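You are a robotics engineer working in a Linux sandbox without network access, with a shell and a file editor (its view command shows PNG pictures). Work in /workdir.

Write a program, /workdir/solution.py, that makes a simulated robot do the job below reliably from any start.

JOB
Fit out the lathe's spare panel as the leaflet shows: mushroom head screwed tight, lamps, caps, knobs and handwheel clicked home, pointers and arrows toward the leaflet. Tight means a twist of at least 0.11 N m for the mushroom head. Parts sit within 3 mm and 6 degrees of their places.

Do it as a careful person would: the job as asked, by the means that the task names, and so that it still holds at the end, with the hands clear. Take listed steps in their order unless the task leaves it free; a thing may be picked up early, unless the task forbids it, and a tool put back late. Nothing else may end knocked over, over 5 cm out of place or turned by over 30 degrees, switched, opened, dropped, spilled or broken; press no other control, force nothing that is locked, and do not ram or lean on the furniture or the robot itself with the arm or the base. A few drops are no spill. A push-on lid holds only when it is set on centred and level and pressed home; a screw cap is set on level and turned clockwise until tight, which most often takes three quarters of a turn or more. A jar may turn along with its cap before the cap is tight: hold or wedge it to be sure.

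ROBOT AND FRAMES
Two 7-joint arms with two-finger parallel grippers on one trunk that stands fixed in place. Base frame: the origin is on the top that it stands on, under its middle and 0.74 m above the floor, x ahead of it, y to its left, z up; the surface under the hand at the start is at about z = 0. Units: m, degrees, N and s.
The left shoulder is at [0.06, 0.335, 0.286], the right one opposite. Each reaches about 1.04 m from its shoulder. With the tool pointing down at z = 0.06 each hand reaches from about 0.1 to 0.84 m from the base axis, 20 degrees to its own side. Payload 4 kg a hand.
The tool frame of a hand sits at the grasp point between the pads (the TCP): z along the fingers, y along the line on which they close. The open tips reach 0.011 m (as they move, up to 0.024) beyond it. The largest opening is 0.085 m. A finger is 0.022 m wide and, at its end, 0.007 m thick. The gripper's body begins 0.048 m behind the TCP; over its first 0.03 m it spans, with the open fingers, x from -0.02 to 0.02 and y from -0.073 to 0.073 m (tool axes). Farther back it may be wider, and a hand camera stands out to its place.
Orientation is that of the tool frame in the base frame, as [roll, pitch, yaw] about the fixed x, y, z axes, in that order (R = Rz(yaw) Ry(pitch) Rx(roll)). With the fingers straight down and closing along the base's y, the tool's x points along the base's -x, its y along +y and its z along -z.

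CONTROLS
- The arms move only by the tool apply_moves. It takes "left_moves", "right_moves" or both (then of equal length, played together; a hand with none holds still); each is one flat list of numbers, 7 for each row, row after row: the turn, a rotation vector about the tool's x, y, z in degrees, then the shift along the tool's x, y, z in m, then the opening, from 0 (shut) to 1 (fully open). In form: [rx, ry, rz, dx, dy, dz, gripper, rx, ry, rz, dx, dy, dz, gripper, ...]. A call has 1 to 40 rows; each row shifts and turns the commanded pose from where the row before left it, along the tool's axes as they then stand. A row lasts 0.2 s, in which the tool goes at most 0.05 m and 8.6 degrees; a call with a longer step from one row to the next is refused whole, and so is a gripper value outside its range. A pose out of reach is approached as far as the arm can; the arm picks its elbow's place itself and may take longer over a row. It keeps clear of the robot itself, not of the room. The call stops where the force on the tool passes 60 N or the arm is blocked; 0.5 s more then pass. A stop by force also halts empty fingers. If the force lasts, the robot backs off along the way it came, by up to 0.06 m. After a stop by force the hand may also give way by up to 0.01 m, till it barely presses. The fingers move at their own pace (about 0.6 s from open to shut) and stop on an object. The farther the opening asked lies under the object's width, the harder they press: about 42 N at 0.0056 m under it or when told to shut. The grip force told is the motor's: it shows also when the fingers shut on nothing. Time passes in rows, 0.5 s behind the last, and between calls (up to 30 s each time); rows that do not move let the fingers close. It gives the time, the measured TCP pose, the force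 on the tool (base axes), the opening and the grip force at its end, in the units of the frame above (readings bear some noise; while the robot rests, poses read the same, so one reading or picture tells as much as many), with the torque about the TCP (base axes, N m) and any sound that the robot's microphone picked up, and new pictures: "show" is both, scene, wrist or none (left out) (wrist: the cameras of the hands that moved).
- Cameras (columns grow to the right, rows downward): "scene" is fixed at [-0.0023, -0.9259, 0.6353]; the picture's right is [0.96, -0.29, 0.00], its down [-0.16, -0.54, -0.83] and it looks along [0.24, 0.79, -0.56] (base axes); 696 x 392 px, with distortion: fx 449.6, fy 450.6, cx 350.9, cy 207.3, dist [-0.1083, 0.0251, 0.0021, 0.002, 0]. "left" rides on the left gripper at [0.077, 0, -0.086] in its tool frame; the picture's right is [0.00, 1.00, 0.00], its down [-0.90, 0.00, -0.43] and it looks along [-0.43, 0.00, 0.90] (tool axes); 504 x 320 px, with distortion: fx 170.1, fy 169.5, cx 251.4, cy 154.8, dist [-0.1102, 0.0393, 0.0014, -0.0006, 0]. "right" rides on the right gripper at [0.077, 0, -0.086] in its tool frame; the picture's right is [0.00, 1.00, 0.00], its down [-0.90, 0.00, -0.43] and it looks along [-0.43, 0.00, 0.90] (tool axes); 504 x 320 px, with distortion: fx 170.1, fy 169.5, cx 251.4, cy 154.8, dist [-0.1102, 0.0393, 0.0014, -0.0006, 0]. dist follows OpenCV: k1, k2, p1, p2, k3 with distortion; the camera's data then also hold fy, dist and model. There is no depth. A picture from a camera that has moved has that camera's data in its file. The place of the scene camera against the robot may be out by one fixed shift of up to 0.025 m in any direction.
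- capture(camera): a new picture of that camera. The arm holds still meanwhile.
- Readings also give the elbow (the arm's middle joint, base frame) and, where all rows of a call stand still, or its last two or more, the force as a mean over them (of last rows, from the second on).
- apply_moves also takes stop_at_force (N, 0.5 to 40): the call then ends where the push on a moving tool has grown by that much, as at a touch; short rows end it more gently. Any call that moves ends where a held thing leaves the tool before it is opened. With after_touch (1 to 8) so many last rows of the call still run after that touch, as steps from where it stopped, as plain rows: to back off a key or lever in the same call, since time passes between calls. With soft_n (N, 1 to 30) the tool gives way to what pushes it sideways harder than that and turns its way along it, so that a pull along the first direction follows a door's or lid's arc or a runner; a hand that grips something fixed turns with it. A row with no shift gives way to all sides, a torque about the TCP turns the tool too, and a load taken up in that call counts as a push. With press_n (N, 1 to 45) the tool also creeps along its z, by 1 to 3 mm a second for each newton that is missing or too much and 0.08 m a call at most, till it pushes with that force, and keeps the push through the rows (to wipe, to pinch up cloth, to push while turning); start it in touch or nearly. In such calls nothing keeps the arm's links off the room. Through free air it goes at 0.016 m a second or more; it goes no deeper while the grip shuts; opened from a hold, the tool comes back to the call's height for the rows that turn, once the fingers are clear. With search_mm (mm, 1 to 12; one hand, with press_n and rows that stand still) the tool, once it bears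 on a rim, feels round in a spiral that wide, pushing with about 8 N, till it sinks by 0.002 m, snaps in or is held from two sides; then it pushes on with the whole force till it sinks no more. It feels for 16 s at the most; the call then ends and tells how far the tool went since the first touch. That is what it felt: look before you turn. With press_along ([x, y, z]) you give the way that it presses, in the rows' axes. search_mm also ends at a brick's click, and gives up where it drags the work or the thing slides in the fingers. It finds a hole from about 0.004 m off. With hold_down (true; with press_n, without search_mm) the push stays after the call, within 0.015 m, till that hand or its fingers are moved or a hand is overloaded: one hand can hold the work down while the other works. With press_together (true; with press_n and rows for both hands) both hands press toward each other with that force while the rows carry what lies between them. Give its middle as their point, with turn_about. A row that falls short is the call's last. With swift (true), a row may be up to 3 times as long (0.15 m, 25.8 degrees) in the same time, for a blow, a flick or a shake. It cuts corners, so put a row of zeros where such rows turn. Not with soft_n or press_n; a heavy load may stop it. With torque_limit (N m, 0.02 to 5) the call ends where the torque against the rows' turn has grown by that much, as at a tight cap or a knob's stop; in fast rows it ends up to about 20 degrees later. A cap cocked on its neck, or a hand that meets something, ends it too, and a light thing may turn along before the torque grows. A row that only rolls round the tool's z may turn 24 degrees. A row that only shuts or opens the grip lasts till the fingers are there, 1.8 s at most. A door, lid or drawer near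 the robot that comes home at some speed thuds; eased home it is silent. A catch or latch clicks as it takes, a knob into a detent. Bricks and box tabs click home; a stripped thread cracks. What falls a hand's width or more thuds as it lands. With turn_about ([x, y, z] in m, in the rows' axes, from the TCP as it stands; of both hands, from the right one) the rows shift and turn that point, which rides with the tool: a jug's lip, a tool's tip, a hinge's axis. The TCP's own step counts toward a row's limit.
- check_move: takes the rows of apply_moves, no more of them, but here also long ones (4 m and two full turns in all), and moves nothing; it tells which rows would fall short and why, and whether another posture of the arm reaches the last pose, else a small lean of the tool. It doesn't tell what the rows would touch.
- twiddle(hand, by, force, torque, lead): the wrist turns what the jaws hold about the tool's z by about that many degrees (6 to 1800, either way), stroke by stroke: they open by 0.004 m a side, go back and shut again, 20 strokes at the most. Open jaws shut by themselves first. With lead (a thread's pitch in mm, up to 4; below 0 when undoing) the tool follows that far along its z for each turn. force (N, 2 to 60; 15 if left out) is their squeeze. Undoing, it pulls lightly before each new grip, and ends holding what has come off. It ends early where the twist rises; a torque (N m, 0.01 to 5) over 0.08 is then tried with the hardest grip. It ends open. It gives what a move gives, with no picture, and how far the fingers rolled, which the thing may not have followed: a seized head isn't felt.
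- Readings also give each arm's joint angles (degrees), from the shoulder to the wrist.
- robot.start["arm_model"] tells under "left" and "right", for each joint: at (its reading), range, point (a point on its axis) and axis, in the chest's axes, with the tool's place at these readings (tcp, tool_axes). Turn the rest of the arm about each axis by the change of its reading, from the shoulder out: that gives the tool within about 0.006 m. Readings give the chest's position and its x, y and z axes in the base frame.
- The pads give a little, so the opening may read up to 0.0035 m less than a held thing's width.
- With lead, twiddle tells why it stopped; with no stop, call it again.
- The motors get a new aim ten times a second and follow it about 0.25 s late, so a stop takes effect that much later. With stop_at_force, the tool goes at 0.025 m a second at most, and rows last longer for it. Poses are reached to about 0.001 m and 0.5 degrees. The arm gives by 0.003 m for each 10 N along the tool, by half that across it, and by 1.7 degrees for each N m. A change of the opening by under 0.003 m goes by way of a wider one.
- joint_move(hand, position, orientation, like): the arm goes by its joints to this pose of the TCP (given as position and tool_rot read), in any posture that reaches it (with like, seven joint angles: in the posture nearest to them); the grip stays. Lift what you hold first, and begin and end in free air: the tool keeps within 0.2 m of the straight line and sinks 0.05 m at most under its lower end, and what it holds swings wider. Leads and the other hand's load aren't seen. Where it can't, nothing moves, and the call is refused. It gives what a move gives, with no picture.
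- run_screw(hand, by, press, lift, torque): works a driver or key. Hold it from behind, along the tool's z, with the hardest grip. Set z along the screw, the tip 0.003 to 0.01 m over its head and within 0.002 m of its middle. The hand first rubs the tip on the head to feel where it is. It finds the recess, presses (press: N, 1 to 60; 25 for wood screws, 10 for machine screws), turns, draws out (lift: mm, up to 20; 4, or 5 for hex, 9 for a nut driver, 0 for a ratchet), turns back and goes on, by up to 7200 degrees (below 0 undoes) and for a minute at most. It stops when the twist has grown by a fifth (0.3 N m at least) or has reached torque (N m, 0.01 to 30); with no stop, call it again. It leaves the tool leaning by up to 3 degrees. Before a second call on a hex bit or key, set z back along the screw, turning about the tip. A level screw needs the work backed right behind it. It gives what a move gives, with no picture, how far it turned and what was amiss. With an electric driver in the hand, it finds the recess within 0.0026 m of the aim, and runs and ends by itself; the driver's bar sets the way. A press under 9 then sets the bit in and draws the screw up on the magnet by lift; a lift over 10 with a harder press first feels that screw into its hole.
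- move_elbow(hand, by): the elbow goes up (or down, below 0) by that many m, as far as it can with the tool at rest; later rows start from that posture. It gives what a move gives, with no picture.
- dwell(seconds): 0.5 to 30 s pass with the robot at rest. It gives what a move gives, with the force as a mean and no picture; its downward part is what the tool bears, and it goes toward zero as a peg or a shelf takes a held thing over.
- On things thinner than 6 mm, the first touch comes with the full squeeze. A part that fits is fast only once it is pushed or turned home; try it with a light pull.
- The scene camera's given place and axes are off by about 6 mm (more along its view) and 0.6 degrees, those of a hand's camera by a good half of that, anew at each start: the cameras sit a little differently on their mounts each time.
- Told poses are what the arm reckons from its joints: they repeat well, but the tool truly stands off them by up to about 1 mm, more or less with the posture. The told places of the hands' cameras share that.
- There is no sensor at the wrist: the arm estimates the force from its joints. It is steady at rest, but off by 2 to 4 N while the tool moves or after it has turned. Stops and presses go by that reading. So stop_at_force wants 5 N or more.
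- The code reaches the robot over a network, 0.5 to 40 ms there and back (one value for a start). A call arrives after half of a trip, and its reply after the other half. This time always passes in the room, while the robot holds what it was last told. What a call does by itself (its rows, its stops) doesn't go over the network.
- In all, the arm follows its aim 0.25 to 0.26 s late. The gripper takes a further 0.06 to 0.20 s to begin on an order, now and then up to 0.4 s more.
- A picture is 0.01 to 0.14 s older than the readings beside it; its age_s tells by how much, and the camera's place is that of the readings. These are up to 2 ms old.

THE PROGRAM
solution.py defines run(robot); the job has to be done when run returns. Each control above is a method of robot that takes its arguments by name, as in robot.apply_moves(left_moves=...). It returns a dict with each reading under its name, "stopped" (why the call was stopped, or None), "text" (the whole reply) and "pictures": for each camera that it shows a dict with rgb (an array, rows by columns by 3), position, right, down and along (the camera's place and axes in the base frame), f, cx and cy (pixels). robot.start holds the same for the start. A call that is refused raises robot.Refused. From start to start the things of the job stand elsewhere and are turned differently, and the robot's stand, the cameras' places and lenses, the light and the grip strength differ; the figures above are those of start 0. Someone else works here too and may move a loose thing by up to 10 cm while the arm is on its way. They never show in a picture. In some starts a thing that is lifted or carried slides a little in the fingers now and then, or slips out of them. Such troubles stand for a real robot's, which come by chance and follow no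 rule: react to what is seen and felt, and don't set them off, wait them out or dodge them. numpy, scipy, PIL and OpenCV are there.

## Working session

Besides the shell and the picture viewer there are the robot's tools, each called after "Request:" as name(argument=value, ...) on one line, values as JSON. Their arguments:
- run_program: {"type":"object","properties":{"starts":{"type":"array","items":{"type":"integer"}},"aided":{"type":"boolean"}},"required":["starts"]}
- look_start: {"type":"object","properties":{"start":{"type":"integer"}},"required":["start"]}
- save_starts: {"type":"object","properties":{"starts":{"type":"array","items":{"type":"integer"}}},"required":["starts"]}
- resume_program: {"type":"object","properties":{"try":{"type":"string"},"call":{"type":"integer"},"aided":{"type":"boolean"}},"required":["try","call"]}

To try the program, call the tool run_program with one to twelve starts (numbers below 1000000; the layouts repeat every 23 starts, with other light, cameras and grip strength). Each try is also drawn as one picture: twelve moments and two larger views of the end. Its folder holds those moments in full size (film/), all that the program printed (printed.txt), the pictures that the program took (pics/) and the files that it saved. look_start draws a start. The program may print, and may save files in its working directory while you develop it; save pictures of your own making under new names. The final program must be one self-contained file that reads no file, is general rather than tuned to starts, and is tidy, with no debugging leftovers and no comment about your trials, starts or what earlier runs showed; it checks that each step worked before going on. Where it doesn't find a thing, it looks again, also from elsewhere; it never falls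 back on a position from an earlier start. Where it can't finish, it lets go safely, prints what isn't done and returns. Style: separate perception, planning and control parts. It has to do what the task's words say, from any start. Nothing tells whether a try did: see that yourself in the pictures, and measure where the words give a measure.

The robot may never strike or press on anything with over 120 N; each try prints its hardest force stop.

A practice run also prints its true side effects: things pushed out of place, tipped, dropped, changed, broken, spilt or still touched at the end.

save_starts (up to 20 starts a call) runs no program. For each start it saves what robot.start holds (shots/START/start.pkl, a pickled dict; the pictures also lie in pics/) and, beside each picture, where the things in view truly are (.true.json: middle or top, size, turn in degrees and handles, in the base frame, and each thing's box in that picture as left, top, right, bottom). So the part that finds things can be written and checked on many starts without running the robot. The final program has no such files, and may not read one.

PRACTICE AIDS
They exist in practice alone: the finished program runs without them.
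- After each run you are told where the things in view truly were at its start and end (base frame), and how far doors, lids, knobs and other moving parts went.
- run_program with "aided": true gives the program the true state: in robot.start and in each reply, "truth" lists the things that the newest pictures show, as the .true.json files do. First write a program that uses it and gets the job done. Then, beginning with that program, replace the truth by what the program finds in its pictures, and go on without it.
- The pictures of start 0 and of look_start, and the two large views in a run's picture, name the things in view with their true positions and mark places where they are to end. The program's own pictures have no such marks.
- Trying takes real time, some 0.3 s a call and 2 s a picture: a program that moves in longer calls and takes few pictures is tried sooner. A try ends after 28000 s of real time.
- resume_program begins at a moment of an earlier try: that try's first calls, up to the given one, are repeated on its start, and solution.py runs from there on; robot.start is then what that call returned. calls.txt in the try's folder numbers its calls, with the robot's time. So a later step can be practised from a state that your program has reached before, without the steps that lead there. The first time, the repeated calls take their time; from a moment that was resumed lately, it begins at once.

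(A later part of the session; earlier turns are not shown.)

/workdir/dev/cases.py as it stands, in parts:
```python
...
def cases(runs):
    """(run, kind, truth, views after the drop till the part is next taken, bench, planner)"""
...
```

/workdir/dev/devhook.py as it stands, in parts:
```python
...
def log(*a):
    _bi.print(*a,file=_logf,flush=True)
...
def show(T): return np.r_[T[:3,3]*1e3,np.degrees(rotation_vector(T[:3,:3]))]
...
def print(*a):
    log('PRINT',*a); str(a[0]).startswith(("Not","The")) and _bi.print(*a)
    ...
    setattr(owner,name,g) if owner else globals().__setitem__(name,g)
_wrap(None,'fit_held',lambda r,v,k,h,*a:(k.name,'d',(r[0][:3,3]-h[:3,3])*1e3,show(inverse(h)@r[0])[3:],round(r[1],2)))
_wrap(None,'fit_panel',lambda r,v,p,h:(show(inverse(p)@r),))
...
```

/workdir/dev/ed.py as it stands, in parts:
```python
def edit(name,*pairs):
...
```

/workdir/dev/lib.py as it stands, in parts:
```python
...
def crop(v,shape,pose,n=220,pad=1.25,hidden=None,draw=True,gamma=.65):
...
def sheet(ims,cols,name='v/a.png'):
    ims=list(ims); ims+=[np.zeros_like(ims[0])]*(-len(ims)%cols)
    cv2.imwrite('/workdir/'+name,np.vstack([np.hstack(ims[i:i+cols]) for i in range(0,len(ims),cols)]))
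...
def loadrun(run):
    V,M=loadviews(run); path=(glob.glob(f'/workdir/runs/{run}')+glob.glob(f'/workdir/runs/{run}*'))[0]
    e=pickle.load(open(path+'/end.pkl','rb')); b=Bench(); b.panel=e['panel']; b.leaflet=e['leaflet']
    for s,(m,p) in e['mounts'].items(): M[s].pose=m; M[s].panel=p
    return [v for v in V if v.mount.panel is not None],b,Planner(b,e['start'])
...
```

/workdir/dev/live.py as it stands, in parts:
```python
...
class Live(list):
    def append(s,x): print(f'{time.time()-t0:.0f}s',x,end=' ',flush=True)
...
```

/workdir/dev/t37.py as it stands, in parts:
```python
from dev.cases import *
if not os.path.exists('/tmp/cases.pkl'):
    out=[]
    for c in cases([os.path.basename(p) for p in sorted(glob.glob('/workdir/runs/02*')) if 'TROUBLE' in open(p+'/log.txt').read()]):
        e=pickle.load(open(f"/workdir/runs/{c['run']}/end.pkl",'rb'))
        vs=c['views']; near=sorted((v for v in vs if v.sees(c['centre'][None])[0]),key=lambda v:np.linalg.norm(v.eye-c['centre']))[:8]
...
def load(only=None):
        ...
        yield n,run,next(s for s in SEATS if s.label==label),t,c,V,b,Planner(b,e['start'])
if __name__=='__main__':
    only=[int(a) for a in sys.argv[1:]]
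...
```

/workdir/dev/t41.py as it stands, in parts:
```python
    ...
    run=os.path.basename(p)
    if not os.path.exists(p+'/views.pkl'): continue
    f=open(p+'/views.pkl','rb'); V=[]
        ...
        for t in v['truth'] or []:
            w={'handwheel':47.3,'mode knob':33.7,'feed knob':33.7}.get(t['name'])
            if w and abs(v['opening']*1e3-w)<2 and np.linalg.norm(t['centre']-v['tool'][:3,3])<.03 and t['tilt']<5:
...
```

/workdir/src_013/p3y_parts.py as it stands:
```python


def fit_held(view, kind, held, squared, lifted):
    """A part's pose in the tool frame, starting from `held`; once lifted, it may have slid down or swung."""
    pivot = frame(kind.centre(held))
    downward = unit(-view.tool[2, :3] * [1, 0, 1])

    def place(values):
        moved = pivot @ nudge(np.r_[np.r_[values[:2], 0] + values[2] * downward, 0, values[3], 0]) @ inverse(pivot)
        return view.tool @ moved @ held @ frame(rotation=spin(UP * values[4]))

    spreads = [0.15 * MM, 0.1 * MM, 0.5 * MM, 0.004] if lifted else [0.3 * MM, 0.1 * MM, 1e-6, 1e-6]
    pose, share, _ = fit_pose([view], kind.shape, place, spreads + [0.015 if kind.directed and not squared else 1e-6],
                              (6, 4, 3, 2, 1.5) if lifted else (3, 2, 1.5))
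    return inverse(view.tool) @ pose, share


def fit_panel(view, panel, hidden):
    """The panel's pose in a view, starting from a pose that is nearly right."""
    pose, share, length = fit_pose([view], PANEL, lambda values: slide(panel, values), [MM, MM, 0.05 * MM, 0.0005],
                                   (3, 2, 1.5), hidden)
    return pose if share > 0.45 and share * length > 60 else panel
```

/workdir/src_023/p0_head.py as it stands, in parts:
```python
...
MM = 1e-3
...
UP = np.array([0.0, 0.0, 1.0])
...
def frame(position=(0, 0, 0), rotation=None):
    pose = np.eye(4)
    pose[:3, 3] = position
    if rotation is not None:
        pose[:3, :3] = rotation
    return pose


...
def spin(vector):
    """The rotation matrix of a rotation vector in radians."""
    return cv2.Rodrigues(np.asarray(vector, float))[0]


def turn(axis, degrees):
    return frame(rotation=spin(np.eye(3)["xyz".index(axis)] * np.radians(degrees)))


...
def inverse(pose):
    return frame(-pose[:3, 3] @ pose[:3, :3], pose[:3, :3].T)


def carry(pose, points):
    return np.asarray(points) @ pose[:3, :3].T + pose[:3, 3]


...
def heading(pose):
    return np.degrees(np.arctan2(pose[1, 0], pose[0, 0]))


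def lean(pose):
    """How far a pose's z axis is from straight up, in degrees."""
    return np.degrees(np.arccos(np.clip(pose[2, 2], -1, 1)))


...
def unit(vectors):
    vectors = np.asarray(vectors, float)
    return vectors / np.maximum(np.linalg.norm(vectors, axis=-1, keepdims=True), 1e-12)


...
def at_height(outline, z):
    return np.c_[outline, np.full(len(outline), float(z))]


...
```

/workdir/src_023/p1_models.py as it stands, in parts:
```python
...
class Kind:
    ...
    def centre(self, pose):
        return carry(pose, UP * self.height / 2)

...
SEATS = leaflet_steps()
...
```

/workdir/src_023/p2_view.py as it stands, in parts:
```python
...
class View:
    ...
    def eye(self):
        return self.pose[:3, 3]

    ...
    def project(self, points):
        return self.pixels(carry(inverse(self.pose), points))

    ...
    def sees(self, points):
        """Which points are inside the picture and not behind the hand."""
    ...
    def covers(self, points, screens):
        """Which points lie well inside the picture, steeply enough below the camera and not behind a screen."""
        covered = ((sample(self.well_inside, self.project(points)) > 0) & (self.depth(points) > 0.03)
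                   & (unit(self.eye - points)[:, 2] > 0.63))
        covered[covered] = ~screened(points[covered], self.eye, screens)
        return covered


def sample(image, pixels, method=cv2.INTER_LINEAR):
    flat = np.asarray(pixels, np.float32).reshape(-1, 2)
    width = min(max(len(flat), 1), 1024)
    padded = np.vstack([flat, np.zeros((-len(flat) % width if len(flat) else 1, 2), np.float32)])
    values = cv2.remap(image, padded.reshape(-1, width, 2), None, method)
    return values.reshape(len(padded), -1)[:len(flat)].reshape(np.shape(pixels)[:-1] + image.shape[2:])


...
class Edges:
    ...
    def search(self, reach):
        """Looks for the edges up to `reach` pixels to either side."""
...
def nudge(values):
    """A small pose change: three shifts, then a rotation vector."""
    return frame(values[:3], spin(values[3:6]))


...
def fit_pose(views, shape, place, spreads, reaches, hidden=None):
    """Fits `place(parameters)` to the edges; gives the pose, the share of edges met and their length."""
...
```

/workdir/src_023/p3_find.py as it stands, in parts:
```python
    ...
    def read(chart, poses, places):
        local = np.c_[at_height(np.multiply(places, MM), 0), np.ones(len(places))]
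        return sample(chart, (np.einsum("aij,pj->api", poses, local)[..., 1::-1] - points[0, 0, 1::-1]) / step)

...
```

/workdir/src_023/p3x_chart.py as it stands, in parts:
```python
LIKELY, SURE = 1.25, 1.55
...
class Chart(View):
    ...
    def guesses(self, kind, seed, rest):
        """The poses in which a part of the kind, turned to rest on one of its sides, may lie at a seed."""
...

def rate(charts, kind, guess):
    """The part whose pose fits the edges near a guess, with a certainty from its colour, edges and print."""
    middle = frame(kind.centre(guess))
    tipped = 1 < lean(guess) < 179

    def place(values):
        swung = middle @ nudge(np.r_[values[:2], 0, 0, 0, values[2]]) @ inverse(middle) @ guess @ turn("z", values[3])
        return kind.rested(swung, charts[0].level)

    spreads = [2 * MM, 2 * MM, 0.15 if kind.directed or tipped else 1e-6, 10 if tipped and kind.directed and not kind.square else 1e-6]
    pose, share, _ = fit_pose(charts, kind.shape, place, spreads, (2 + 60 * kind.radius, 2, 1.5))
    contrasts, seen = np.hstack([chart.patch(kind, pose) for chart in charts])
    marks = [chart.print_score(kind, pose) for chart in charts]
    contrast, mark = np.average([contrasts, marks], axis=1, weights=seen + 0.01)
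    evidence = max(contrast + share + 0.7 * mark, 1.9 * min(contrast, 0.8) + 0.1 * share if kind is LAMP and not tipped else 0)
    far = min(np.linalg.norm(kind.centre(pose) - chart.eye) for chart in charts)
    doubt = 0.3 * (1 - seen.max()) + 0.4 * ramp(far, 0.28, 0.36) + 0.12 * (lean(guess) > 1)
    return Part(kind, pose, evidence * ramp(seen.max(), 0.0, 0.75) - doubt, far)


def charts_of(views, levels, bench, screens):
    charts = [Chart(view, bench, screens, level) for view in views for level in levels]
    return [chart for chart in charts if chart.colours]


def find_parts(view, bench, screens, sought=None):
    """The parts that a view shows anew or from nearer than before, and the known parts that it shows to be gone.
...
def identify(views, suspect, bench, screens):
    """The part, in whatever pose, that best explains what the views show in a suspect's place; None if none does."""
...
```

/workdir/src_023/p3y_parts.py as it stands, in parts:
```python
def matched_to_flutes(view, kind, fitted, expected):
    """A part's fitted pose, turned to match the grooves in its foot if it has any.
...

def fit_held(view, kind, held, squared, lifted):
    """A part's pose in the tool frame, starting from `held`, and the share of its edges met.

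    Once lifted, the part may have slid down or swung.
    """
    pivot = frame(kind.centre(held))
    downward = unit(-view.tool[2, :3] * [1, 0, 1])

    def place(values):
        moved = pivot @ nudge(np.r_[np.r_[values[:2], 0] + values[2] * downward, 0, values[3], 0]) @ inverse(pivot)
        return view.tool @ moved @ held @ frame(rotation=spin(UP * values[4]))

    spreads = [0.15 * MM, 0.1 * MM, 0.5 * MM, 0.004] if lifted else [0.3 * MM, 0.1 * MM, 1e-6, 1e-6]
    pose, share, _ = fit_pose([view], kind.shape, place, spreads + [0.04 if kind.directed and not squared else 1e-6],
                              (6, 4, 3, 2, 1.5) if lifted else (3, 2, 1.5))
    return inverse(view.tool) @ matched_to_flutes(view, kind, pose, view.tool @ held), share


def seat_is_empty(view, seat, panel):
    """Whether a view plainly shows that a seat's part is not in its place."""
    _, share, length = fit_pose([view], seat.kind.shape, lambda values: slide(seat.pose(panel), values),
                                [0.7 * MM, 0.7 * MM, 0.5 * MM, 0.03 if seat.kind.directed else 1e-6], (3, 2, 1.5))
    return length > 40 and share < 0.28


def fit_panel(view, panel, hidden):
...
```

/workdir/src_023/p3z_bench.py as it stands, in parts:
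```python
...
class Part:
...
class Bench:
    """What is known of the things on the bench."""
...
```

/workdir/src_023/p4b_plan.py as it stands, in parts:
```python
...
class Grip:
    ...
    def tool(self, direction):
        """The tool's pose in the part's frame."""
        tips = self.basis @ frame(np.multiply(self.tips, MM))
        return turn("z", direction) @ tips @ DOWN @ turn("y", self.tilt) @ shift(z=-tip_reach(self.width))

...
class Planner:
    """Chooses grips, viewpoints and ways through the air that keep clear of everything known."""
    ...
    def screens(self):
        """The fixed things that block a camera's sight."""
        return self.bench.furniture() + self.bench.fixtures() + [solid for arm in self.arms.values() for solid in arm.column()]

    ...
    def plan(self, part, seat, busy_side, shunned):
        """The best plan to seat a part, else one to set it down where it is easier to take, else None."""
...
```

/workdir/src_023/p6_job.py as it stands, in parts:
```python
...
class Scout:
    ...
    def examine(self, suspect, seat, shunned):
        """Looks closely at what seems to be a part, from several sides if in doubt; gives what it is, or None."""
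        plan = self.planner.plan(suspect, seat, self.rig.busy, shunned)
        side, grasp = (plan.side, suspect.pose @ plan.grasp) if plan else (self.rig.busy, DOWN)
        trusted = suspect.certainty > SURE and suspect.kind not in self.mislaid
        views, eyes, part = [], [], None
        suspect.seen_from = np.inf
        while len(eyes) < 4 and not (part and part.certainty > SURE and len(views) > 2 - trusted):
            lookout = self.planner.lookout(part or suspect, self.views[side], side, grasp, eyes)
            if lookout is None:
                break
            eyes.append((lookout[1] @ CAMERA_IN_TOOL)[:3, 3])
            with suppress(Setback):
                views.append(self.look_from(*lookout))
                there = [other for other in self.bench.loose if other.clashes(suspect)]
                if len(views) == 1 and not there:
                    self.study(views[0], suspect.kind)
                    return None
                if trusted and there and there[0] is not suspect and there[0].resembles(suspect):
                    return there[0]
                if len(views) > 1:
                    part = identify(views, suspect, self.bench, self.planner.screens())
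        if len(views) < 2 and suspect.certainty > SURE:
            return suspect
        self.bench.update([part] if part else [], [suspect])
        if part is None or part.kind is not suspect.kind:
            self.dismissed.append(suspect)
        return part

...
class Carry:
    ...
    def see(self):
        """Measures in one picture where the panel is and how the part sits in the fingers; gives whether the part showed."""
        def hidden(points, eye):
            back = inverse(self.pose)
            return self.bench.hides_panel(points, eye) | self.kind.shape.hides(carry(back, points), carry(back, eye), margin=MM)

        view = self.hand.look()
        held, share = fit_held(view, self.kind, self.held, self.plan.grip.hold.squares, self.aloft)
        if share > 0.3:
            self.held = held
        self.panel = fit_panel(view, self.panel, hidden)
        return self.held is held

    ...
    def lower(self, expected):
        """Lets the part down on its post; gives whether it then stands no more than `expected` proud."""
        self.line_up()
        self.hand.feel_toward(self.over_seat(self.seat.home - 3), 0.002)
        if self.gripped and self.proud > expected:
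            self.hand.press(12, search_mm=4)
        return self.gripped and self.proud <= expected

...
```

```bash
cd /workdir && cat > dev/t42.py <<'E'
from dev.lib import *
import dev.lib as L, re
from multiprocessing import Pool
def one(p):
    run=os.path.basename(p); out=[]
    if not (os.path.exists(p+'/views.pkl') and os.path.exists(p+'/end.pkl')): return out
    try: V,b,P=loadrun(run)
    except Exception: return out
    cur=None
    for i,v in enumerate(V):
        hit=None
        for t in v.truth or []:
            w={'handwheel':47.3,'mode knob':33.7,'feed knob':33.7}.get(t['name'])
            if w and abs(v.opening*1e3-w)<2 and np.linalg.norm(t['centre']-v.tool[:3,3])<.03 and t['tilt']<5: hit=t
        if hit and cur is None:
            before=[u for u in V[max(i-4,0):i] if u.opening>.08 and any(s['name']==hit['name'] and np.linalg.norm(np.subtract(s['centre'],hit['centre']))<.004 and s['tilt']<3 for s in u.truth or []) and np.linalg.norm(u.eye-hit['centre'])<.31]
            cur=dict(run=run,name=hit['name'],before=before,held=[],b=b,screens=P.screens())
            if before: out.append(cur)
        if hit: cur['held'].append((v,hit))
        else: cur=None
    return out
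if __name__=='__main__':
    with Pool(4) as pool: R=sum(pool.map(one,sorted(glob.glob('/workdir/runs/01[1-9]*')+glob.glob('/workdir/runs/02*'))),[])
    pickle.dump(R,open('/tmp/yaw.pkl','wb')); print(len(R))
E
time python -m dev.t42; nproc; cat > dev/t43.py <<'E'
from dev.lib import *
import dev.lib as L
R=pickle.load(open('/tmp/yaw.pkl','rb'))
m=L.matched_to_flutes
for c in sorted(R,key=lambda c:c['name']):
    K=NAMES[c['name']]; s=[]
    for u in c['before']:
        t=[t for t in u.truth if t['name']==K.name][0]; g=frame((*t['centre'][:2],0))@turn('z',t['yaw'])
        ch=charts_of([u],[0.],c['b'],c['screens']); p=rate(ch,K,g@turn('z',4)); 
        f=heading(inverse(g)@m(u,K,p.pose,p.pose))
        e=heading(inverse(g)@p.pose)
        s.append(f"{e:+.1f}"+(f"[{f:+.1f}]" if abs(f-e)>1e-6 else ''))
    s.append('|')
    for n,(v,t) in enumerate(c['held'][:3]):
        g=frame(np.array(t['centre'])-UP*K.height/2)@turn('z',t['yaw'])
        if n==0: g[2,3]=0; s.append(f"el{np.degrees(np.arcsin(unit(v.eye-t['centre'])[2])):.0f}")
        h=inverse(v.tool)@g; h[1,3]=0
        r=[]
        L.matched_to_flutes=lambda v,k,f,e:f
        for d in (-4,4): r.append(heading(inverse(h)@fit_held(v,K,h@turn('z',d),False,n>0)[0]))
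        q=v.tool@fit_held(v,K,h,True,n>0)[0]; f=heading(inverse(q)@m(v,K,q,q))
        s.append(f"{r[0]:+.1f}/{r[1]:+.1f}"+(f"[{f:+.1f}]" if abs(f)>1e-6 else ''))
    print(c['run'],K.name[:5],*s)
E
python -m dev.t43
```

```text
65
2
016_start105 feed  -1.1 | el32 -0.5/-0.2 -0.3/+0.1 -0.7/-0.2
017_start117 feed  -2.7 -1.7 +0.8 | el32 -0.5/-0.3 +0.0/+0.3
017_start119 feed  -1.1 | el13 +0.1/+0.4 -0.4/-0.1
017_start122 feed  -0.6 | el31 -3.3/-2.7 -2.9/-2.1
020_start122 feed  -1.3 | el31 -2.7/-2.0 -1.8/-1.1
022_start105 feed  -0.7 | el32 -1.6/-0.7 -0.9/-0.6
022_start106 feed  +4.6 +0.4 | el26 +0.7/+1.6
022_start119 feed  -2.1 | el13 -0.5/-0.2
012_start2 handw +0.9[+0.5] | el63 +2.9/+3.2[+0.6] +1.5/+1.7[-0.3]
015_start47 handw +0.2[+0.6] | el82 +0.7/+0.9
015_start47 handw +0.4[+0.6] +1.6[+0.2] -0.2[-0.0] | el74 -2.6/+0.8[+1.4] -1.7/-1.1[+1.3]
015_start55 handw -0.3[+0.9] | el82 +0.1/+0.2
015_start61 handw -1.0[+0.3] | el83 +1.3/+2.8
015_start61 handw +0.2[+0.3] -0.2[+0.4] +1.5[+0.2] | el51 -1.2/-0.9[+0.3] +0.4/+0.7 +1.7/+2.6[+0.5]
016_start100 handw +2.5[-0.5] | el53 -2.1/-1.7[-0.2]
016_start100 handw +2.3[+0.7] -0.4[-0.0] -0.3[-0.7] | el53 -2.6/-1.7[-0.2] -1.9/-1.1
016_start101 handw -0.9[+0.3] | el52 +1.3/+2.3[+0.0] +1.8/+1.8
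016_start102 handw +1.0[+0.1] +4.1[-0.4] | el63 -3.9/-3.7[-0.0] -2.6/-1.4[+0.2]
016_start103 handw +3.2[+0.0] | el64 +2.7/+3.5[+0.1] +3.7/+3.9[+0.1] +2.9/+3.0[-0.7]
016_start104 handw +0.9[+0.9] | el52 -5.6/-0.4[+0.9] +1.9/+2.7[+0.6]
016_start105 handw +4.4[+0.5] | el42 -4.5/+5.6[-0.1] +4.7/+5.5[-0.9]
016_start106 handw -1.2[+0.2] | el13 -0.8/-0.3[+0.4] -1.3/-0.6[-2.1] -1.8/-1.6
016_start107 handw +4.2[-0.5] | el50 -0.5/+0.5[+0.2] -0.4/-0.2[-0.3]
016_start108 handw +1.8[-0.5] | el52 +0.2/+0.9[-0.1] +0.2/+0.5[-0.2]
016_start109 handw -1.7[+0.5] | el53 -0.0/+0.8[+0.6] -2.8/-2.3[-0.3]
016_start110 handw +1.9[+0.6] +1.2[+0.9] | el41 -3.8/+2.5[+0.0] -1.3/-0.5[+0.5]
016_start111 handw +3.4[+0.1] | el43 -6.7/+4.7[-0.2] +5.1/+5.8[-0.1]
017_start108 handw -0.5[-0.3] | el52 -2.3/-2.0[-0.2] -1.7/-1.4[+0.1] -1.8/-1.6[-0.2]
017_start112 handw -0.7[+0.8] | el42 -0.7/-0.2[+1.2]
017_start112 handw +1.2[+0.4] +2.6[+0.9] +1.7[+0.4] | el42 +0.8/+1.1[+1.0]
017_start112 handw +0.1[+0.6] +0.4[+0.0] -0.1[-0.1] | el42 -0.5/-0.1[+0.5] +0.3/+0.5[+0.1]
017_start113 handw +0.6[+0.3] | el40 +4.0/+4.4[+0.3] -3.7/+4.9[+0.7]
017_start114 handw +3.1[-0.0] | el73 +1.0/+1.4[-0.7] +0.3/+0.5[-0.7]
017_start116 handw -2.3[+0.2] | el73 -3.7/-3.4[+1.6] +2.1/+2.4[+0.4]
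017_start117 handw -0.4[+0.5] | el23 +4.7/+12.8[+1.2] +2.9/+4.2 +3.9/+4.9
017_start118 handw -0.2[-0.0] | el52 -3.6/-3.3[+1.2] -1.0/-0.5[-0.1]
017_start119 handw -0.7[-0.6] | el43 -3.6/+0.8[-0.1] -4.2/-3.5[-0.8]
017_start120 handw -2.0[-0.0] | el53 -3.6/-3.4[-0.3] -0.6/+1.3[+0.0]
017_start121 handw +3.0[+1.7] | el61 -0.4/+1.0[+0.9] -1.4/+3.0 +3.0/+3.3[+0.3]
017_start122 handw +0.7[+0.6] | el21 +0.1/+0.3[-0.1] +0.1/+0.4
020_start107 handw +2.7[-0.3] | el50 +0.5/+2.6[+0.0]
020_start107 handw +0.4[+0.2] -2.2[+0.5] +0.2[+0.4] -0.2[-0.4] | el50 +1.0/+2.0[+0.5] -1.7/-1.2
020_start108 handw +0.2[+0.4] | el53 +1.9/+2.2[+0.0]
020_start108 handw -1.5[-0.7] +0.9[-0.4] +2.9[+0.1] | el52 -2.1/-0.8[+0.6] -0.8/-0.4[+0.0]
020_start120 handw -1.7[-0.3] | el53 -4.0/+2.2[-0.5] +0.4/+0.8[-0.1]
020_start122 handw +1.8[+0.4] | el22 +1.3/+1.5[+1.6]
022_start101 handw +0.8[-0.5] +0.7[+1.2] +0.1[+0.2] +4.7[+0.8] | el42 +0.4/+1.0[+0.6]
022_start102 handw +4.2 +2.2[-0.2] +4.7[-0.5] | el63 -3.5/-3.1[+0.6]
022_start104 handw +1.2[+1.0] +0.6[+0.7] | el52 -3.5/-2.7[+1.2]
022_start106 handw -2.8[+0.4] | el14 -0.1/+0.5
022_start109 handw +3.5[+0.8] | el53 -0.0/+0.4[+0.5]
022_start110 handw -1.0[+0.0] +0.6[+0.5] | el41 +0.0/+0.4[+0.6]
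022_start111 handw -2.3[-0.4] +4.0 -3.3[+0.4] | el43 -6.6/+4.7[-0.3] -5.0/+6.0[+0.2]
022_start113 handw +1.8[+0.3] | el40 +4.5/+4.8[+0.1] -3.9/-3.3 +3.9/+5.0
022_start114 handw +1.0[+1.0] | el33 -2.9/+5.1[+1.7]
022_start119 handw +4.0 +1.3[-1.0] | el43 -0.4/+1.5[-0.2]
022_start121 handw +4.7[+1.7] +2.2[+4.1] -0.4[+1.0] | el60 -0.4/-0.0[+0.3]
024_start209 handw +0.3[+0.7] -1.2[+0.3] | el21 +4.6/+6.0[+0.2]
024_start209 handw +0.4[+0.6] -0.0[+0.6] +0.4[-1.2] | el52 -0.1/+1.3[-0.2] +0.6/+1.0[+0.1]
016_start100 mode  -0.2 | el43 -3.0/-2.6 -2.1/-1.0
016_start102 mode  -0.9 | el33 -1.7/-1.5 -1.3/-1.0
017_start120 mode  +0.4 | el44 +0.8/+1.4
020_start100 mode  -0.1 | el43 -3.0/-2.5
020_start120 mode  +0.3 | el44 +1.5/+2.3
022_start102 mode  -1.0 | el33 -2.1/-1.8
real	0m5.844s
user	0m4.804s
sys	0m5.111s
```

```bash
cd /workdir && cat > dev/t44.py <<'E'
from dev.lib import *
import dev.lib as L
from multiprocessing import Pool
def one(p):
    run=os.path.basename(p); out=[]
    if not (os.path.exists(p+'/views.pkl') and os.path.exists(p+'/end.pkl')): return out
    try: V,b,P=loadrun(run)
    except Exception: return out
    S=P.screens()
    for u in V:
        if u.opening<.08: continue
        for t in u.truth or []:
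            if t['name'] in('handwheel','mode knob','feed knob') and t['tilt']<2 and t['centre'][2]<.02 and np.linalg.norm(u.eye-t['centre'])<.26 and u.covers(np.array([t['centre']]),S)[0]:
                K=NAMES[t['name']]; g=frame((*t['centre'][:2],0))@turn('z',t['yaw'])
                ch=charts_of([u],[0.],b,S)
                if not ch: continue
                f=[rate(ch,K,x) for x in ch[0].guesses(K,ch[0].project(K.centre(g)),np.eye(4))]
                if not f: continue
                q=max(f,key=lambda q:q.certainty)
                if q.certainty<SURE: continue
                h=lambda T:heading(inverse(g)@T)
                out.append((K.name,run,u.index,q.seen_from,q.certainty,h(q.pose),h(matched_to_flutes(u,K,q.pose,q.pose)),h(matched_to_flutes(ch[0],K,q.pose,q.pose))))
    return out
if __name__=='__main__':
    with Pool(2) as pool: R=sum(pool.map(one,sorted(glob.glob('/workdir/runs/01[2-9]*')+glob.glob('/workdir/runs/02*'))),[])
    for name in('handwheel','mode knob','feed knob'):
        A=[r for r in R if r[0]==name]; a=np.array([r[3:] for r in A])
        print(name,len(a),'pct abs',np.percentile(abs(a[:,2:]),[50,90,99,100],axis=0).T.tolist().__repr__()[:0],np.percentile(abs(a[:,2:]),[50,90,99,100],axis=0).T, 'not plain',(a[:,2]==a[:,3]).sum(),(a[:,2]==a[:,4]).sum())
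        for r in A:
            if abs(r[5])>(5 if name=='handwheel' else 3) or abs(r[7])>3: print('  ',r[1],r[2],np.array(r[3:]))
E
time python -m dev.t44
```

```text
handwheel 269 pct abs  [[  1.16   3.72  83.82 121.9 ]
 [  0.49   1.3   80.27 120.67]
 [  0.49   1.31  80.23 120.65]] not plain 26 27
   015_start55 76 [  0.23   1.87 121.9  120.67 120.65]
   015_start57 21 [  0.23   1.95 -52.   -45.14 -45.14]
   016_start103 51 [ 0.23  1.9  79.28 75.38 75.24]
   016_start104 9 [ 0.24  2.05  5.66 -0.45 -0.34]
   016_start108 59 [ 0.22  2.27 -0.56  3.9   4.02]
   016_start110 85 [0.24 1.73 7.43 1.   0.94]
   017_start118 61 [  0.23   1.85 -50.91 -45.77 -45.75]
   017_start119 56 [ 0.2   1.7  -5.25 -0.4  -0.44]
   017_start120 51 [ 0.21  1.55  5.42 -1.25 -1.26]
   017_start121 14 [ 0.25  1.94 21.54 15.61 15.63]
   020_start103 183 [ 0.23  1.91 78.34 75.63 75.58]
   020_start103 187 [  0.2    1.58 -36.66 -30.69 -30.65]
   022_start104 11 [0.24 2.05 6.61 0.34 0.54]
   022_start104 64 [0.24 1.94 6.54 0.07 0.02]
   022_start105 103 [ 0.26  1.74 -6.77 -0.12 -0.04]
   022_start105 143 [  0.25   1.66 -35.12 -30.   -29.89]
   022_start109 78 [ 0.21  1.72 93.45 90.13 90.11]
   022_start109 81 [ 0.22  1.84 93.47 90.24 90.27]
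   022_start110 54 [0.23 1.72 7.43 0.96 0.96]
   022_start113 20 [ 0.18  2.28 -0.45 -3.11 -3.04]
mode knob 192 pct abs  [[0.54 1.28 2.09 3.59]
 [0.54 1.28 2.09 3.59]
 [0.54 1.28 2.09 3.59]] not plain 192 192
   015_start47 20 [ 0.23  2.08 -3.59 -3.59 -3.59]
   020_start100 181 [ 0.22  1.86 -3.2  -3.2  -3.2 ]
feed knob 250 pct abs  [[0.82 2.3  3.86 4.42]
 [0.82 2.3  3.86 4.42]
 [0.82 2.3  3.86 4.42]] not plain 250 250
   012_start10 5 [ 0.22  2.22 -3.23 -3.23 -3.23]
   013_start28 18 [0.25 2.08 4.42 4.42 4.42]
   015_start47 25 [0.24 2.09 3.41 3.41 3.41]
   016_start102 4 [ 0.22  2.3  -3.32 -3.32 -3.32]
   016_start102 14 [ 0.21  2.23 -3.62 -3.62 -3.62]
   020_start120 103 [0.23 1.99 4.38 4.38 4.38]
   022_start102 4 [ 0.22  2.29 -3.07 -3.07 -3.07]
   022_start102 17 [ 0.21  2.17 -3.68 -3.68 -3.68]
   022_start102 30 [ 0.22  2.23 -3.14 -3.14 -3.14]
   022_start102 51 [ 0.22  2.17 -4.04 -4.04 -4.04]
   022_start102 66 [ 0.21  2.22 -3.39 -3.39 -3.39]
real	2m54.933s
user	5m7.421s
sys	0m3.849s
```

```bash
cd /workdir && cat dev/ed.py && python - <<'E'
from dev.ed import edit
s=open('src/p3y_parts.py').read()
i=s.index('def seat_is_empty')
open('src/p3y_parts.py','w').write('''

def fit_held(view, kind, held, squared, lifted):
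    """A part's pose in the tool frame, starting from `held`; None if the view does not bear that out.

    Once lifted, the part may have slid down or swung. It keeps its turn about its own axis, which this
    view tells only roughly unless the part has grooves.
    """
    pivot = frame(kind.centre(held))
    downward = unit(-view.tool[2, :3] * [1, 0, 1])

    def place(values):
        moved = pivot @ nudge(np.r_[np.r_[values[:2], 0] + values[2] * downward, 0, values[3], 0]) @ inverse(pivot)
        return view.tool @ moved @ held @ frame(rotation=spin(UP * values[4]))

    spreads = [0.15 * MM, 0.1 * MM, 0.5 * MM, 0.004] if lifted else [0.3 * MM, 0.1 * MM, 1e-6, 1e-6]
    pose, share, _ = fit_pose([view], kind.shape, place, spreads + [0.04 if kind.directed and not squared else 1e-6],
                              (6, 4, 3, 2, 1.5) if lifted else (3, 2, 1.5))
    twist = heading(inverse(view.tool @ held) @ pose)
    if share < 0.3 or abs(twist) > 12:
        return None
    return inverse(view.tool) @ matched_to_flutes([view], kind, pose @ turn("z", -twist))


'''+s[i:])
edit('p3x',('''def rate(charts, kind, guess):''','''def flute_wave(view, kind, pose):
    """The ripple of shade along the near side of a part's foot, as a complex amplitude; zero if it is not plain."""
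    x, y, _ = carry(inverse(pose), view.eye)
    sweep = np.radians(np.arange(-52, 53))
    angles, window = np.arctan2(y, x) + sweep, np.hanning(len(sweep))
    radii = kind.radius + np.arange(-1.5, 2.1, 0.5) * MM
    rim = np.multiply.outer(radii, at_height(np.c_[np.cos(angles), np.sin(angles)], 0))
    shades = np.log(sample(view.rgb, view.project(carry(pose, rim))).mean(2) + 10).mean(0)
    shades -= np.polyval(np.polyfit(sweep, shades, 4), sweep)
    shades /= np.sqrt(np.average(shades ** 2, weights=window)) + 1e-6
    wave = np.average(shades * np.exp(1j * kind.flutes * angles), weights=window)
    return wave if abs(wave) > 0.32 else 0


def matched_to_flutes(views, kind, pose):
    """An upright part's pose, turned by up to half a pitch to match its grooves if it has any."""
    if not kind.flutes or lean(pose) > 10:
        return pose
    return pose @ turn("z", np.angle(sum(flute_wave(view, kind, pose) for view in views), deg=True) / kind.flutes)


def rate(charts, kind, guess):'''),
('return Part(kind, pose, evidence *','return Part(kind, matched_to_flutes(charts, kind, pose), evidence *'))
edit('p6',('''        held, share = fit_held(view, self.kind, self.held, self.plan.grip.hold.squares, self.aloft)
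        if share > 0.3:
''','''        held = fit_held(view, self.kind, self.held, self.plan.grip.hold.squares, self.aloft)
        if held is not None:
'''),('return self.held is held','return held is not None'),
('''        views, eyes, part = [], [], None
''','''        forgiving = not suspect.kind.directed or plan and plan.grip.hold.squares
        views, eyes, part = [], [], None
'''),('if trusted and there and there[0]','if trusted and forgiving and there and there[0]'))
s=open('dev/devhook.py').read()
s=s.replace("""(k.name,'d',(r[0][:3,3]-h[:3,3])*1e3,show(inverse(h)@r[0])[3:],round(r[1],2))""","""(k.name,'NONE') if r is None else (k.name,'d',(r[:3,3]-h[:3,3])*1e3,show(inverse(h)@r)[3:])""")
open('dev/devhook.py','w').write(s)
E
cat > dev/t45.py <<'E'
from dev.lib import *
from multiprocessing import Pool
import random
def one(p):
    run=os.path.basename(p); out=[]; random.seed(1)
    if not (os.path.exists(p+'/views.pkl') and os.path.exists(p+'/end.pkl')): return out
    try: V,b,P=loadrun(run)
    except Exception: return out
    S=P.screens(); G={}
    for u in V:
        if u.opening<.08: continue
        for t in u.truth or []:
            if t['name'] in('handwheel','feed knob') and t['tilt']<2 and t['centre'][2]<.02 and np.linalg.norm(u.eye-t['centre'])<.27 and u.covers(np.array([t['centre']]),S)[0]:
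                G.setdefault((t['name'],tuple(t['centre']),t['yaw']),[]).append(u)
    for (name,c,yaw),U in G.items():
        K=NAMES[name]; g=frame((*c[:2],0))@turn('z',yaw); c=np.array(c)
        pairs=[(a,d) for a,d in itertools.combinations(U,2) if unit((a.eye-c)[:2])@unit((d.eye-c)[:2])<.5]
        for pr in random.sample(pairs,min(3,len(pairs))):
            q=identify(pr,Part(K,g),b,S)
            if q: out.append((name,run,[u.index for u in pr],q.kind.name,q.certainty,heading(inverse(g)@q.pose)))
    return out
if __name__=='__main__':
    with Pool(2) as pool: R=sum(pool.map(one,sorted(glob.glob('/workdir/runs/01[2-9]*')+glob.glob('/workdir/runs/02*'))),[])
    for name in('handwheel','feed knob'):
        A=[r for r in R if r[0]==name]; a=np.array([r[5] for r in A])
        print(name,len(a),np.percentile(abs(a),[50,90,99,100]))
        for r in A:
            if abs(r[5])>2.5: print('  ',*r[1:])
E
time python -m dev.t45
```

```text
def edit(name,*pairs):
    import glob
    p=glob.glob(f'/workdir/src/{name}*')+glob.glob(f'/workdir/dev/{name}*'); p=p[0]; s=open(p).read()
    for pair in pairs:
        if len(pair)==2:
            a,b=pair; assert s.count(a)==1,(name,s.count(a),a); s=s.replace(a,b)
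        else:
            a,e,b=pair; assert s.count(a)==1,(name,s.count(a),a); i=s.index(a); j=s.index(e,i+len(a)) if e else len(s); s=s[:i]+b+s[j:]
    open(p,'w').write(s)
Still running in the background as job /tmp/bash_jobs.1000/fd0793ba120f (pid 15319).
```

```bash
tail -n +10 /tmp/bash_jobs.1000/fd0793ba120f/stdout; cat /tmp/bash_jobs.1000/fd0793ba120f/stderr
```

```text
handwheel 127 [0.52 1.28 2.44 2.6 ]
   017_start121 [4, 49] handwheel 1.6212280713923712 2.597038867877117
   022_start121 [77, 85] handwheel 1.6188313216033163 2.5510726630710674
feed knob 93 [0.59 1.56 2.14 3.66]
   015_start47 [25, 149] feed knob 2.04178981795097 3.662835327498008

real	15m7.790s
user	27m53.911s
sys	0m7.696s
```

```bash
cd /workdir && cat > dev/t46.py <<'E'
from dev.lib import *
import re
n=0
for p in sorted(glob.glob('/workdir/runs/0*')):
    run=os.path.basename(p)
    if not (os.path.exists(p+'/views.pkl') and os.path.exists(p+'/log.txt')and os.path.exists(p+'/end.pkl')): continue
    n+=1
    L=open(p+'/log.txt').read().split('\n'); e=pickle.load(open(p+'/end.pkl','rb'))
    f=open(p+'/views.pkl','rb'); V=[]
    while True:
        try: d=pickle.load(f); d.pop('pic'); V.append(d)
        except Exception: break
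    for i,l in enumerate(L):
        if l.startswith('#') and 'the held thing left' in l:
            label=[x for x in L[:i] if '=====' in x][-1].split('=====')[1].split('[')[0].strip()
            nxt=[int(x.split()[2]) for x in L[i:] if re.match(r'#\d+ view',x)][:6]
            pos=np.array([float(x) for x in re.search(r'n\d+ (\{.*\})? ?\[(.*?)\]',l).group(2).split()])/1e3
            name={'lamp':'pilot lamp','cap':'button cap'}.get(label.split()[-1]) if 'key' not in label else None; name=name or label.lower()
            T=[t for k in nxt for t in V[k]['truth'] or [] if t['name']==name]
            t=min(T,key=lambda t:np.linalg.norm(t['centre']-pos)-.1*(t['tilt']>8),default=None)
            print(run,label,re.search(r'row \d+',l).group(0),l.split()[4],(carry(inverse(e['panel']),pos)*1e3).round(),t and ((carry(inverse(e['panel']),t['centre'])*1e3).round().tolist(),t['tilt']))
print(n)
E
python -m dev.t46; cat dev/collect.py
```

```text
011_start0 MODE knob row 1 n33 [346.  89.  50.] ([346.0, 88.0, -32.0], 0)
012_start10 START cap row 8 n8 [  3. 132.  44.] ([-7.0, 125.0, -30.0], 0)
012_start10 handwheel row 8 n8 [269. -33.  37.] ([273.0, -30.0, -30.0], 0)
012_start2 handwheel row 17 n19 [112. -12.  95.] ([105.0, -20.0, 45.0], 0)
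013_start39 handwheel row 20 n24 [111. -15.  93.] ([104.0, -20.0, 46.0], 0)
015_start47 START cap row 7 n7 [-410.  134.   -3.] ([-378.0, 155.0, -30.0], 0)
015_start47 RESET key cap row 24 n24 [423.  87.  37.] ([408.0, 101.0, 21.0], 90)
015_start47 RESET key cap row 21 n27 [415.  94.  37.] ([372.0, -24.0, -37.0], 180)
015_start47 handwheel row 8 n8 [417. -85.  34.] ([413.0, -88.0, -30.0], 0)
016_start100 handwheel row 15 n21 [156.  27.  93.] ([105.0, -20.0, 45.0], 0)
016_start101 JOG key cap row 7 n15 [110. -54.  87.] ([230.0, -97.0, -34.0], 90)
016_start104 stop collar row 13 n16 [-108.   34.   76.] ([-200.0, 64.0, -40.0], 0)
017_start112 scale ring row 7 n14 [188.  21.  77.] ([105.0, -20.0, 36.0], 0)
017_start112 MODE knob row 15 n20 [35. 69. 99.] ([-32.0, 37.0, 38.0], 1)
017_start112 handwheel row 8 n8 [ 447. -103.   37.] ([442.0, -104.0, -30.0], 0)
017_start112 handwheel row 12 n21 [254.  15.  95.] ([105.0, -19.0, 46.0], 0)
017_start118 scale ring row 7 n15 [186. 109.  76.] ([212.0, 126.0, -40.0], 0)
020_start100 START cap row 8 n8 [-238. -219.   37.] ([-249.0, -224.0, -30.0], 180)
020_start103 MODE knob row 7 n11 [-49. 116.  50.] ([-32.0, 36.0, 38.0], 0)
020_start108 handwheel row 9 n24 [309.  57.  93.] ([378.0, 75.0, -30.0], 0)
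020_start120 START cap row 32 n34 [381. 120.  43.] ([331.0, 152.0, -30.0], 0)
024_start209 JOG key cap row 8 n8 [ -16. -139.   37.] ([11.0, -209.0, -34.0], 90)
024_start209 handwheel row 8 n20 [ 331. -144.   96.] ([336.0, -278.0, -21.0], 90)
69

# ---- practice: let parts fall on or by the panel, and repeat earlier looks ----
_album=[]; _cases=[]; _dropped=[]; _ever=[]
_study=Scout.study
def _study2(self,view,sought=None):
    if view.opening>.08 and sought is None: _album.append((self.rig.busy,view))
    r=_study(self,view,sought); _ever.extend(p for p in self.bench.loose if p not in _ever); return r
Scout.study=_study2
_fill=Job.fill
def _revisit(job,centre,spread,n,used):
    P=job.bench.spots(); sc=job.planner.screens(); w=.002+np.exp(-.5*np.sum(((P-centre)[:,:2]/spread)**2,1)); out=[]
    O=[(s,v,.5*v.covers(P,sc)*ramp(np.linalg.norm(P-v.eye,axis=1),.38,.22)) for s,v in _album if v.index not in used]
    for _ in range(min(n,len(O))):
        O.sort(key=lambda o:w@o[2]/(1+.4*(o[0]!=job.rig.busy))); s,v,c=O.pop(); used.append(v.index)
        with suppress(Setback):
            h=job.scout.ready(s); h.fingers=MAX_OPENING; job.rig.reach(h,v.tool); out.append((v.index,h.look().index)); w*=1-c
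    return out
def _fill2(self,seat):
    if seat in _dropped: return False
    rng=np.random.default_rng([int(1e4*abs(_spy[0].start['left_position'][2])),SEATS.index(seat),SEED])
    if rng.random()>{'grey':.9,'white':.3}.get(seat.kind.colour,.3)-.3*(seat.kind is SCALE_RING): return _fill(self,seat)
    _dropped.append(seat)
    try:
        part=self.scout.find(seat,[]); plan=part and self.planner.plan(part,seat,self.rig.busy,[])
        if not plan or not plan.seat: return True
        self.scout.ready(plan.side); h=Carry(self.bench,self.rig,plan); h.come_near(); self.bench.update([],[part]); h.take()
        for k in range(8):
            a=rng.uniform(0,6.3); d=(h.hand.aim-h.tool_for(plan.target))[:3,3]*[1,1,0]
            with suppress(Setback):
                h.bring(raised(frame(unit(d)*rng.uniform(0,.09)+rng.uniform(0,.03)*np.r_[np.cos(a),np.sin(a),0])@h.tool_for(plan.target),HOVER-.01)); break
            if not h.hand.holding: break
        at=h.pose[:3,3]; h.let_go(); first=h.hand.look().index; used=[]
        pairs=_revisit(self,at,.12,5,used)
        h.hand.call('capture',camera='scene')
        known=[p.centre for p in self.bench.loose+list(self.bench.fitted.values())]
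        ts=[t for t in _spy[0].truth if t['name'] in part.kind.name and all(np.linalg.norm(t['centre']-k)>.012 for k in known)]
        if ts: pairs+=_revisit(self,np.array(ts[0]['centre']),.02,2,used)
        pack=lambda ps:[(p.kind.name,p.pose,p.certainty) for p in ps]
        _cases.append(dict(seat=seat.label,at=at,first=first,pairs=pairs,fitted=[s.label for s in self.bench.fitted],loose=pack(self.bench.loose),ever=pack(_ever)))
        _pk.dump(_cases,open('cases.pkl','wb')); log('DROPPED',seat.label,ts and (ts[0]['centre'],ts[0]['tilt']))
    except Setback as e:
        log('trouble failed',e)
        for hand in self.rig.hands.values():
            if hand.holding: hand.set_fingers(MAX_OPENING)
    return seat.kind is not LAMP
Job.fill=_fill2
```

```bash
cd /workdir && cat > dev/t47.py <<'E'
from dev.lib import *
LAB={s.label:s for s in SEATS}
def build():
    out=[]
    for p in sorted(glob.glob('/workdir/runs/022_*')):
        run=os.path.basename(p); V,b,P=loadrun(run); W={v.index:v for v in V}; earlier=[]
        e=pickle.load(open(p+'/end.pkl','rb'))
        for c in pickle.load(open(p+'/cases.pkl','rb')):
            K=LAB[c['seat']].kind
            known=[NAMES[n].centre(T) for n,T,_ in c['loose']]+[LAB[l].kind.centre(LAB[l].pose(b.panel)) for l in c['fitted']]+[x[1] for x in earlier]
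            ts=[t for _,j in c['pairs'] for t in W[j].truth or [] if t['name'] in K.name and all(np.linalg.norm(t['centre']-k)>.012 for k in known if t['name'] in('pilot lamp','button cap'))]
            if not ts: print(run,c['seat'],'never in view'); continue
            t=ts[-1]
            out.append(dict(c,run=run,truth=t,earlier=list(earlier),views=[(W[i],W[j]) for i,j in c['pairs']],panel=b.panel,leaflet=b.leaflet,start=e['start'],firstview=W[c['first']]))
            earlier.append((K.name,np.array(t['centre'])))
    pickle.dump(out,open('/tmp/drops.pkl','wb'))
def load():
    C=pickle.load(open('/tmp/drops.pkl','rb'))
    for c in C:
        b=c['bench']=Bench(); b.panel,b.leaflet=c['panel'],c['leaflet']; b.fitted={LAB[l]:Part(LAB[l].kind,LAB[l].pose(b.panel)) for l in c['fitted']}
        b.loose=[Part(NAMES[n],T,x) for n,T,x in c['loose']]; c['planner']=Planner(b,c['start']); c['kind']=LAB[c['seat']].kind; c['centre']=np.array(c['truth']['centre'])
    return C
def tile(v,c,n=150,r=.05,img=None):
    u=v
    if img is not None: u=copy.copy(v); u.rgb=np.float32(img)
    class S: corners=points=np.array(list(itertools.product((-r,r),(-r,r),(0,))))
    return crop(u,S,frame(c),n,1.0,draw=False)
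if __name__=='__main__':
    build(); C=load(); ims=[]
    print(C[0]['truth'])
    for i,c in enumerate(C):
        a,v=min(c['views'],key=lambda p:np.linalg.norm(p[1].eye-c['centre'])+1-p[1].sees(c['centre'][None])[0]*.5-.5*p[1].covers(c['centre'][None],[])[0])
        im=tile(v,c['centre']); cv2.putText(im,f"{i} {c['seat'][:5]} t{c['truth']['tilt']}",(2,12),0,.42,(0,255,255)); ims.append(im)
    sheet(ims,10)
E
python -m dev.t47
```

```text
{'name': 'stop collar', 'centre': [0.332, 0.231, 0.005], 'size': [0.056, 0.056, 0.01], 'yaw': -11.0, 'tilt': 180, 'foot_top_z': [0.0, 0.01]}
```

View /workdir/v/a.png

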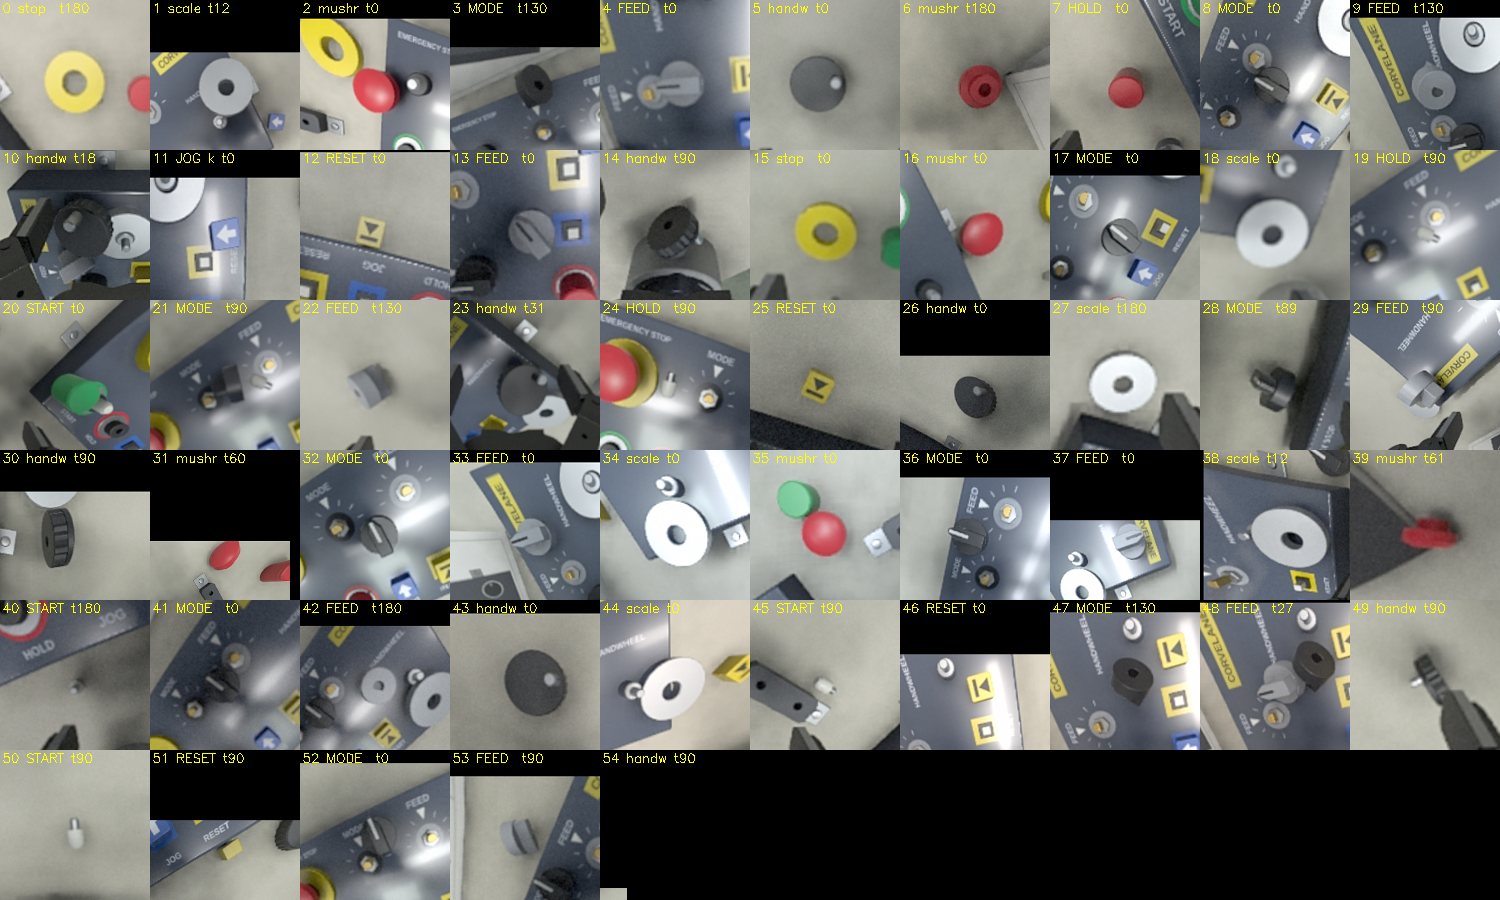

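```bash
cd /workdir && cat > dev/t48.py <<'E'
from dev.t47 import *
from multiprocessing import Pool
C=load()
def near(c): return sorted([p for p in c['views'] if p[1].covers(c['centre'][None],[])[0] and np.linalg.norm(p[1].eye-c['centre'])<.3],key=lambda p:np.linalg.norm(p[1].eye-c['centre']))
def one(i):
    c=C[i]; K=c['kind']; S=c['planner'].screens(); s=[]; best=None
    for a,v in near(c)[:5]:
        f=[p for p in find_parts(v,c['bench'],S,K)[0] if p.kind is K]; g=[p for p in f if np.linalg.norm(p.centre-c['centre'])<.012]
        s.append((f"{g[0].certainty:.2f}" if g else '-')+'x'*(len(f)-len(g)))
        if g and (best is None or g[0].certainty>best.certainty): best=g[0]
    q=best and identify([v for a,v in near(c)[:3]],best,c['bench'],S)
    return f"{i} {K.name} t{c['truth']['tilt']} z{c['centre'][2]} {' '.join(s)} => "+(f"{q.kind.name} c{q.certainty:.2f} l{lean(q.pose):.0f} e{np.linalg.norm(q.centre-c['centre'])*1e3:.0f}" if q else 'NONE')
if __name__=='__main__':
    with Pool(2) as p:
        for l in p.imap(one,[i for i,c in enumerate(C) if c['centre'][2]>.04]): print(l,flush=True)
E
time timeout 560 python -m dev.t48
```

```text
1 scale ring t12 z0.056 1.28 - -x - -x => NONE
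2 mushroom head t0 z0.059 -x - 1.97 - => mushroom head c1.70 l0 e0
3 mode knob t130 z0.058 - - -x => NONE
4 feed knob t0 z0.058 2.02 - - 1.89x 1.94 => NONE
8 mode knob t0 z0.058 - - 1.75 1.77x 2.20 => mode knob c1.47 l0 e1
9 feed knob t130 z0.058 2.00 -x - -x => feed knob c1.28 l131 e0
10 handwheel t18 z0.067 - - - - -x => NONE
11 jog key cap t0 z0.053 - 2.05 2.04 1.98 1.83 => jog key cap c1.79 l0 e1
13 feed knob t0 z0.058 -x -x - 1.78x - => NONE
17 mode knob t0 z0.058 - - - 1.91 => NONE
18 scale ring t0 z0.05 - 1.49 - - 1.27 => scale ring c1.33 l0 e0
19 pilot lamp t90 z0.051 1.31x 1.57 1.83xxx 1.74x -xx => pilot lamp c1.45 l90 e0
20 green button cap t0 z0.06 - - -x -x => NONE
21 mode knob t90 z0.062 - - - - - => NONE
23 handwheel t31 z0.07 - - - - => NONE
24 pilot lamp t90 z0.051 - -x 1.83x 1.98x => pilot lamp c1.50 l90 e1
29 feed knob t90 z0.062 - - -x - 1.46 => NONE
32 mode knob t0 z0.058 - - 1.66 1.83 1.82 => mode knob c1.42 l0 e0
33 feed knob t0 z0.058 1.96 1.72x 1.50 2.09x => feed knob c1.56 l0 e1
34 scale ring t0 z0.05 - => NONE
real	9m20.046s
user	0m1.106s
sys	0m1.532s
```

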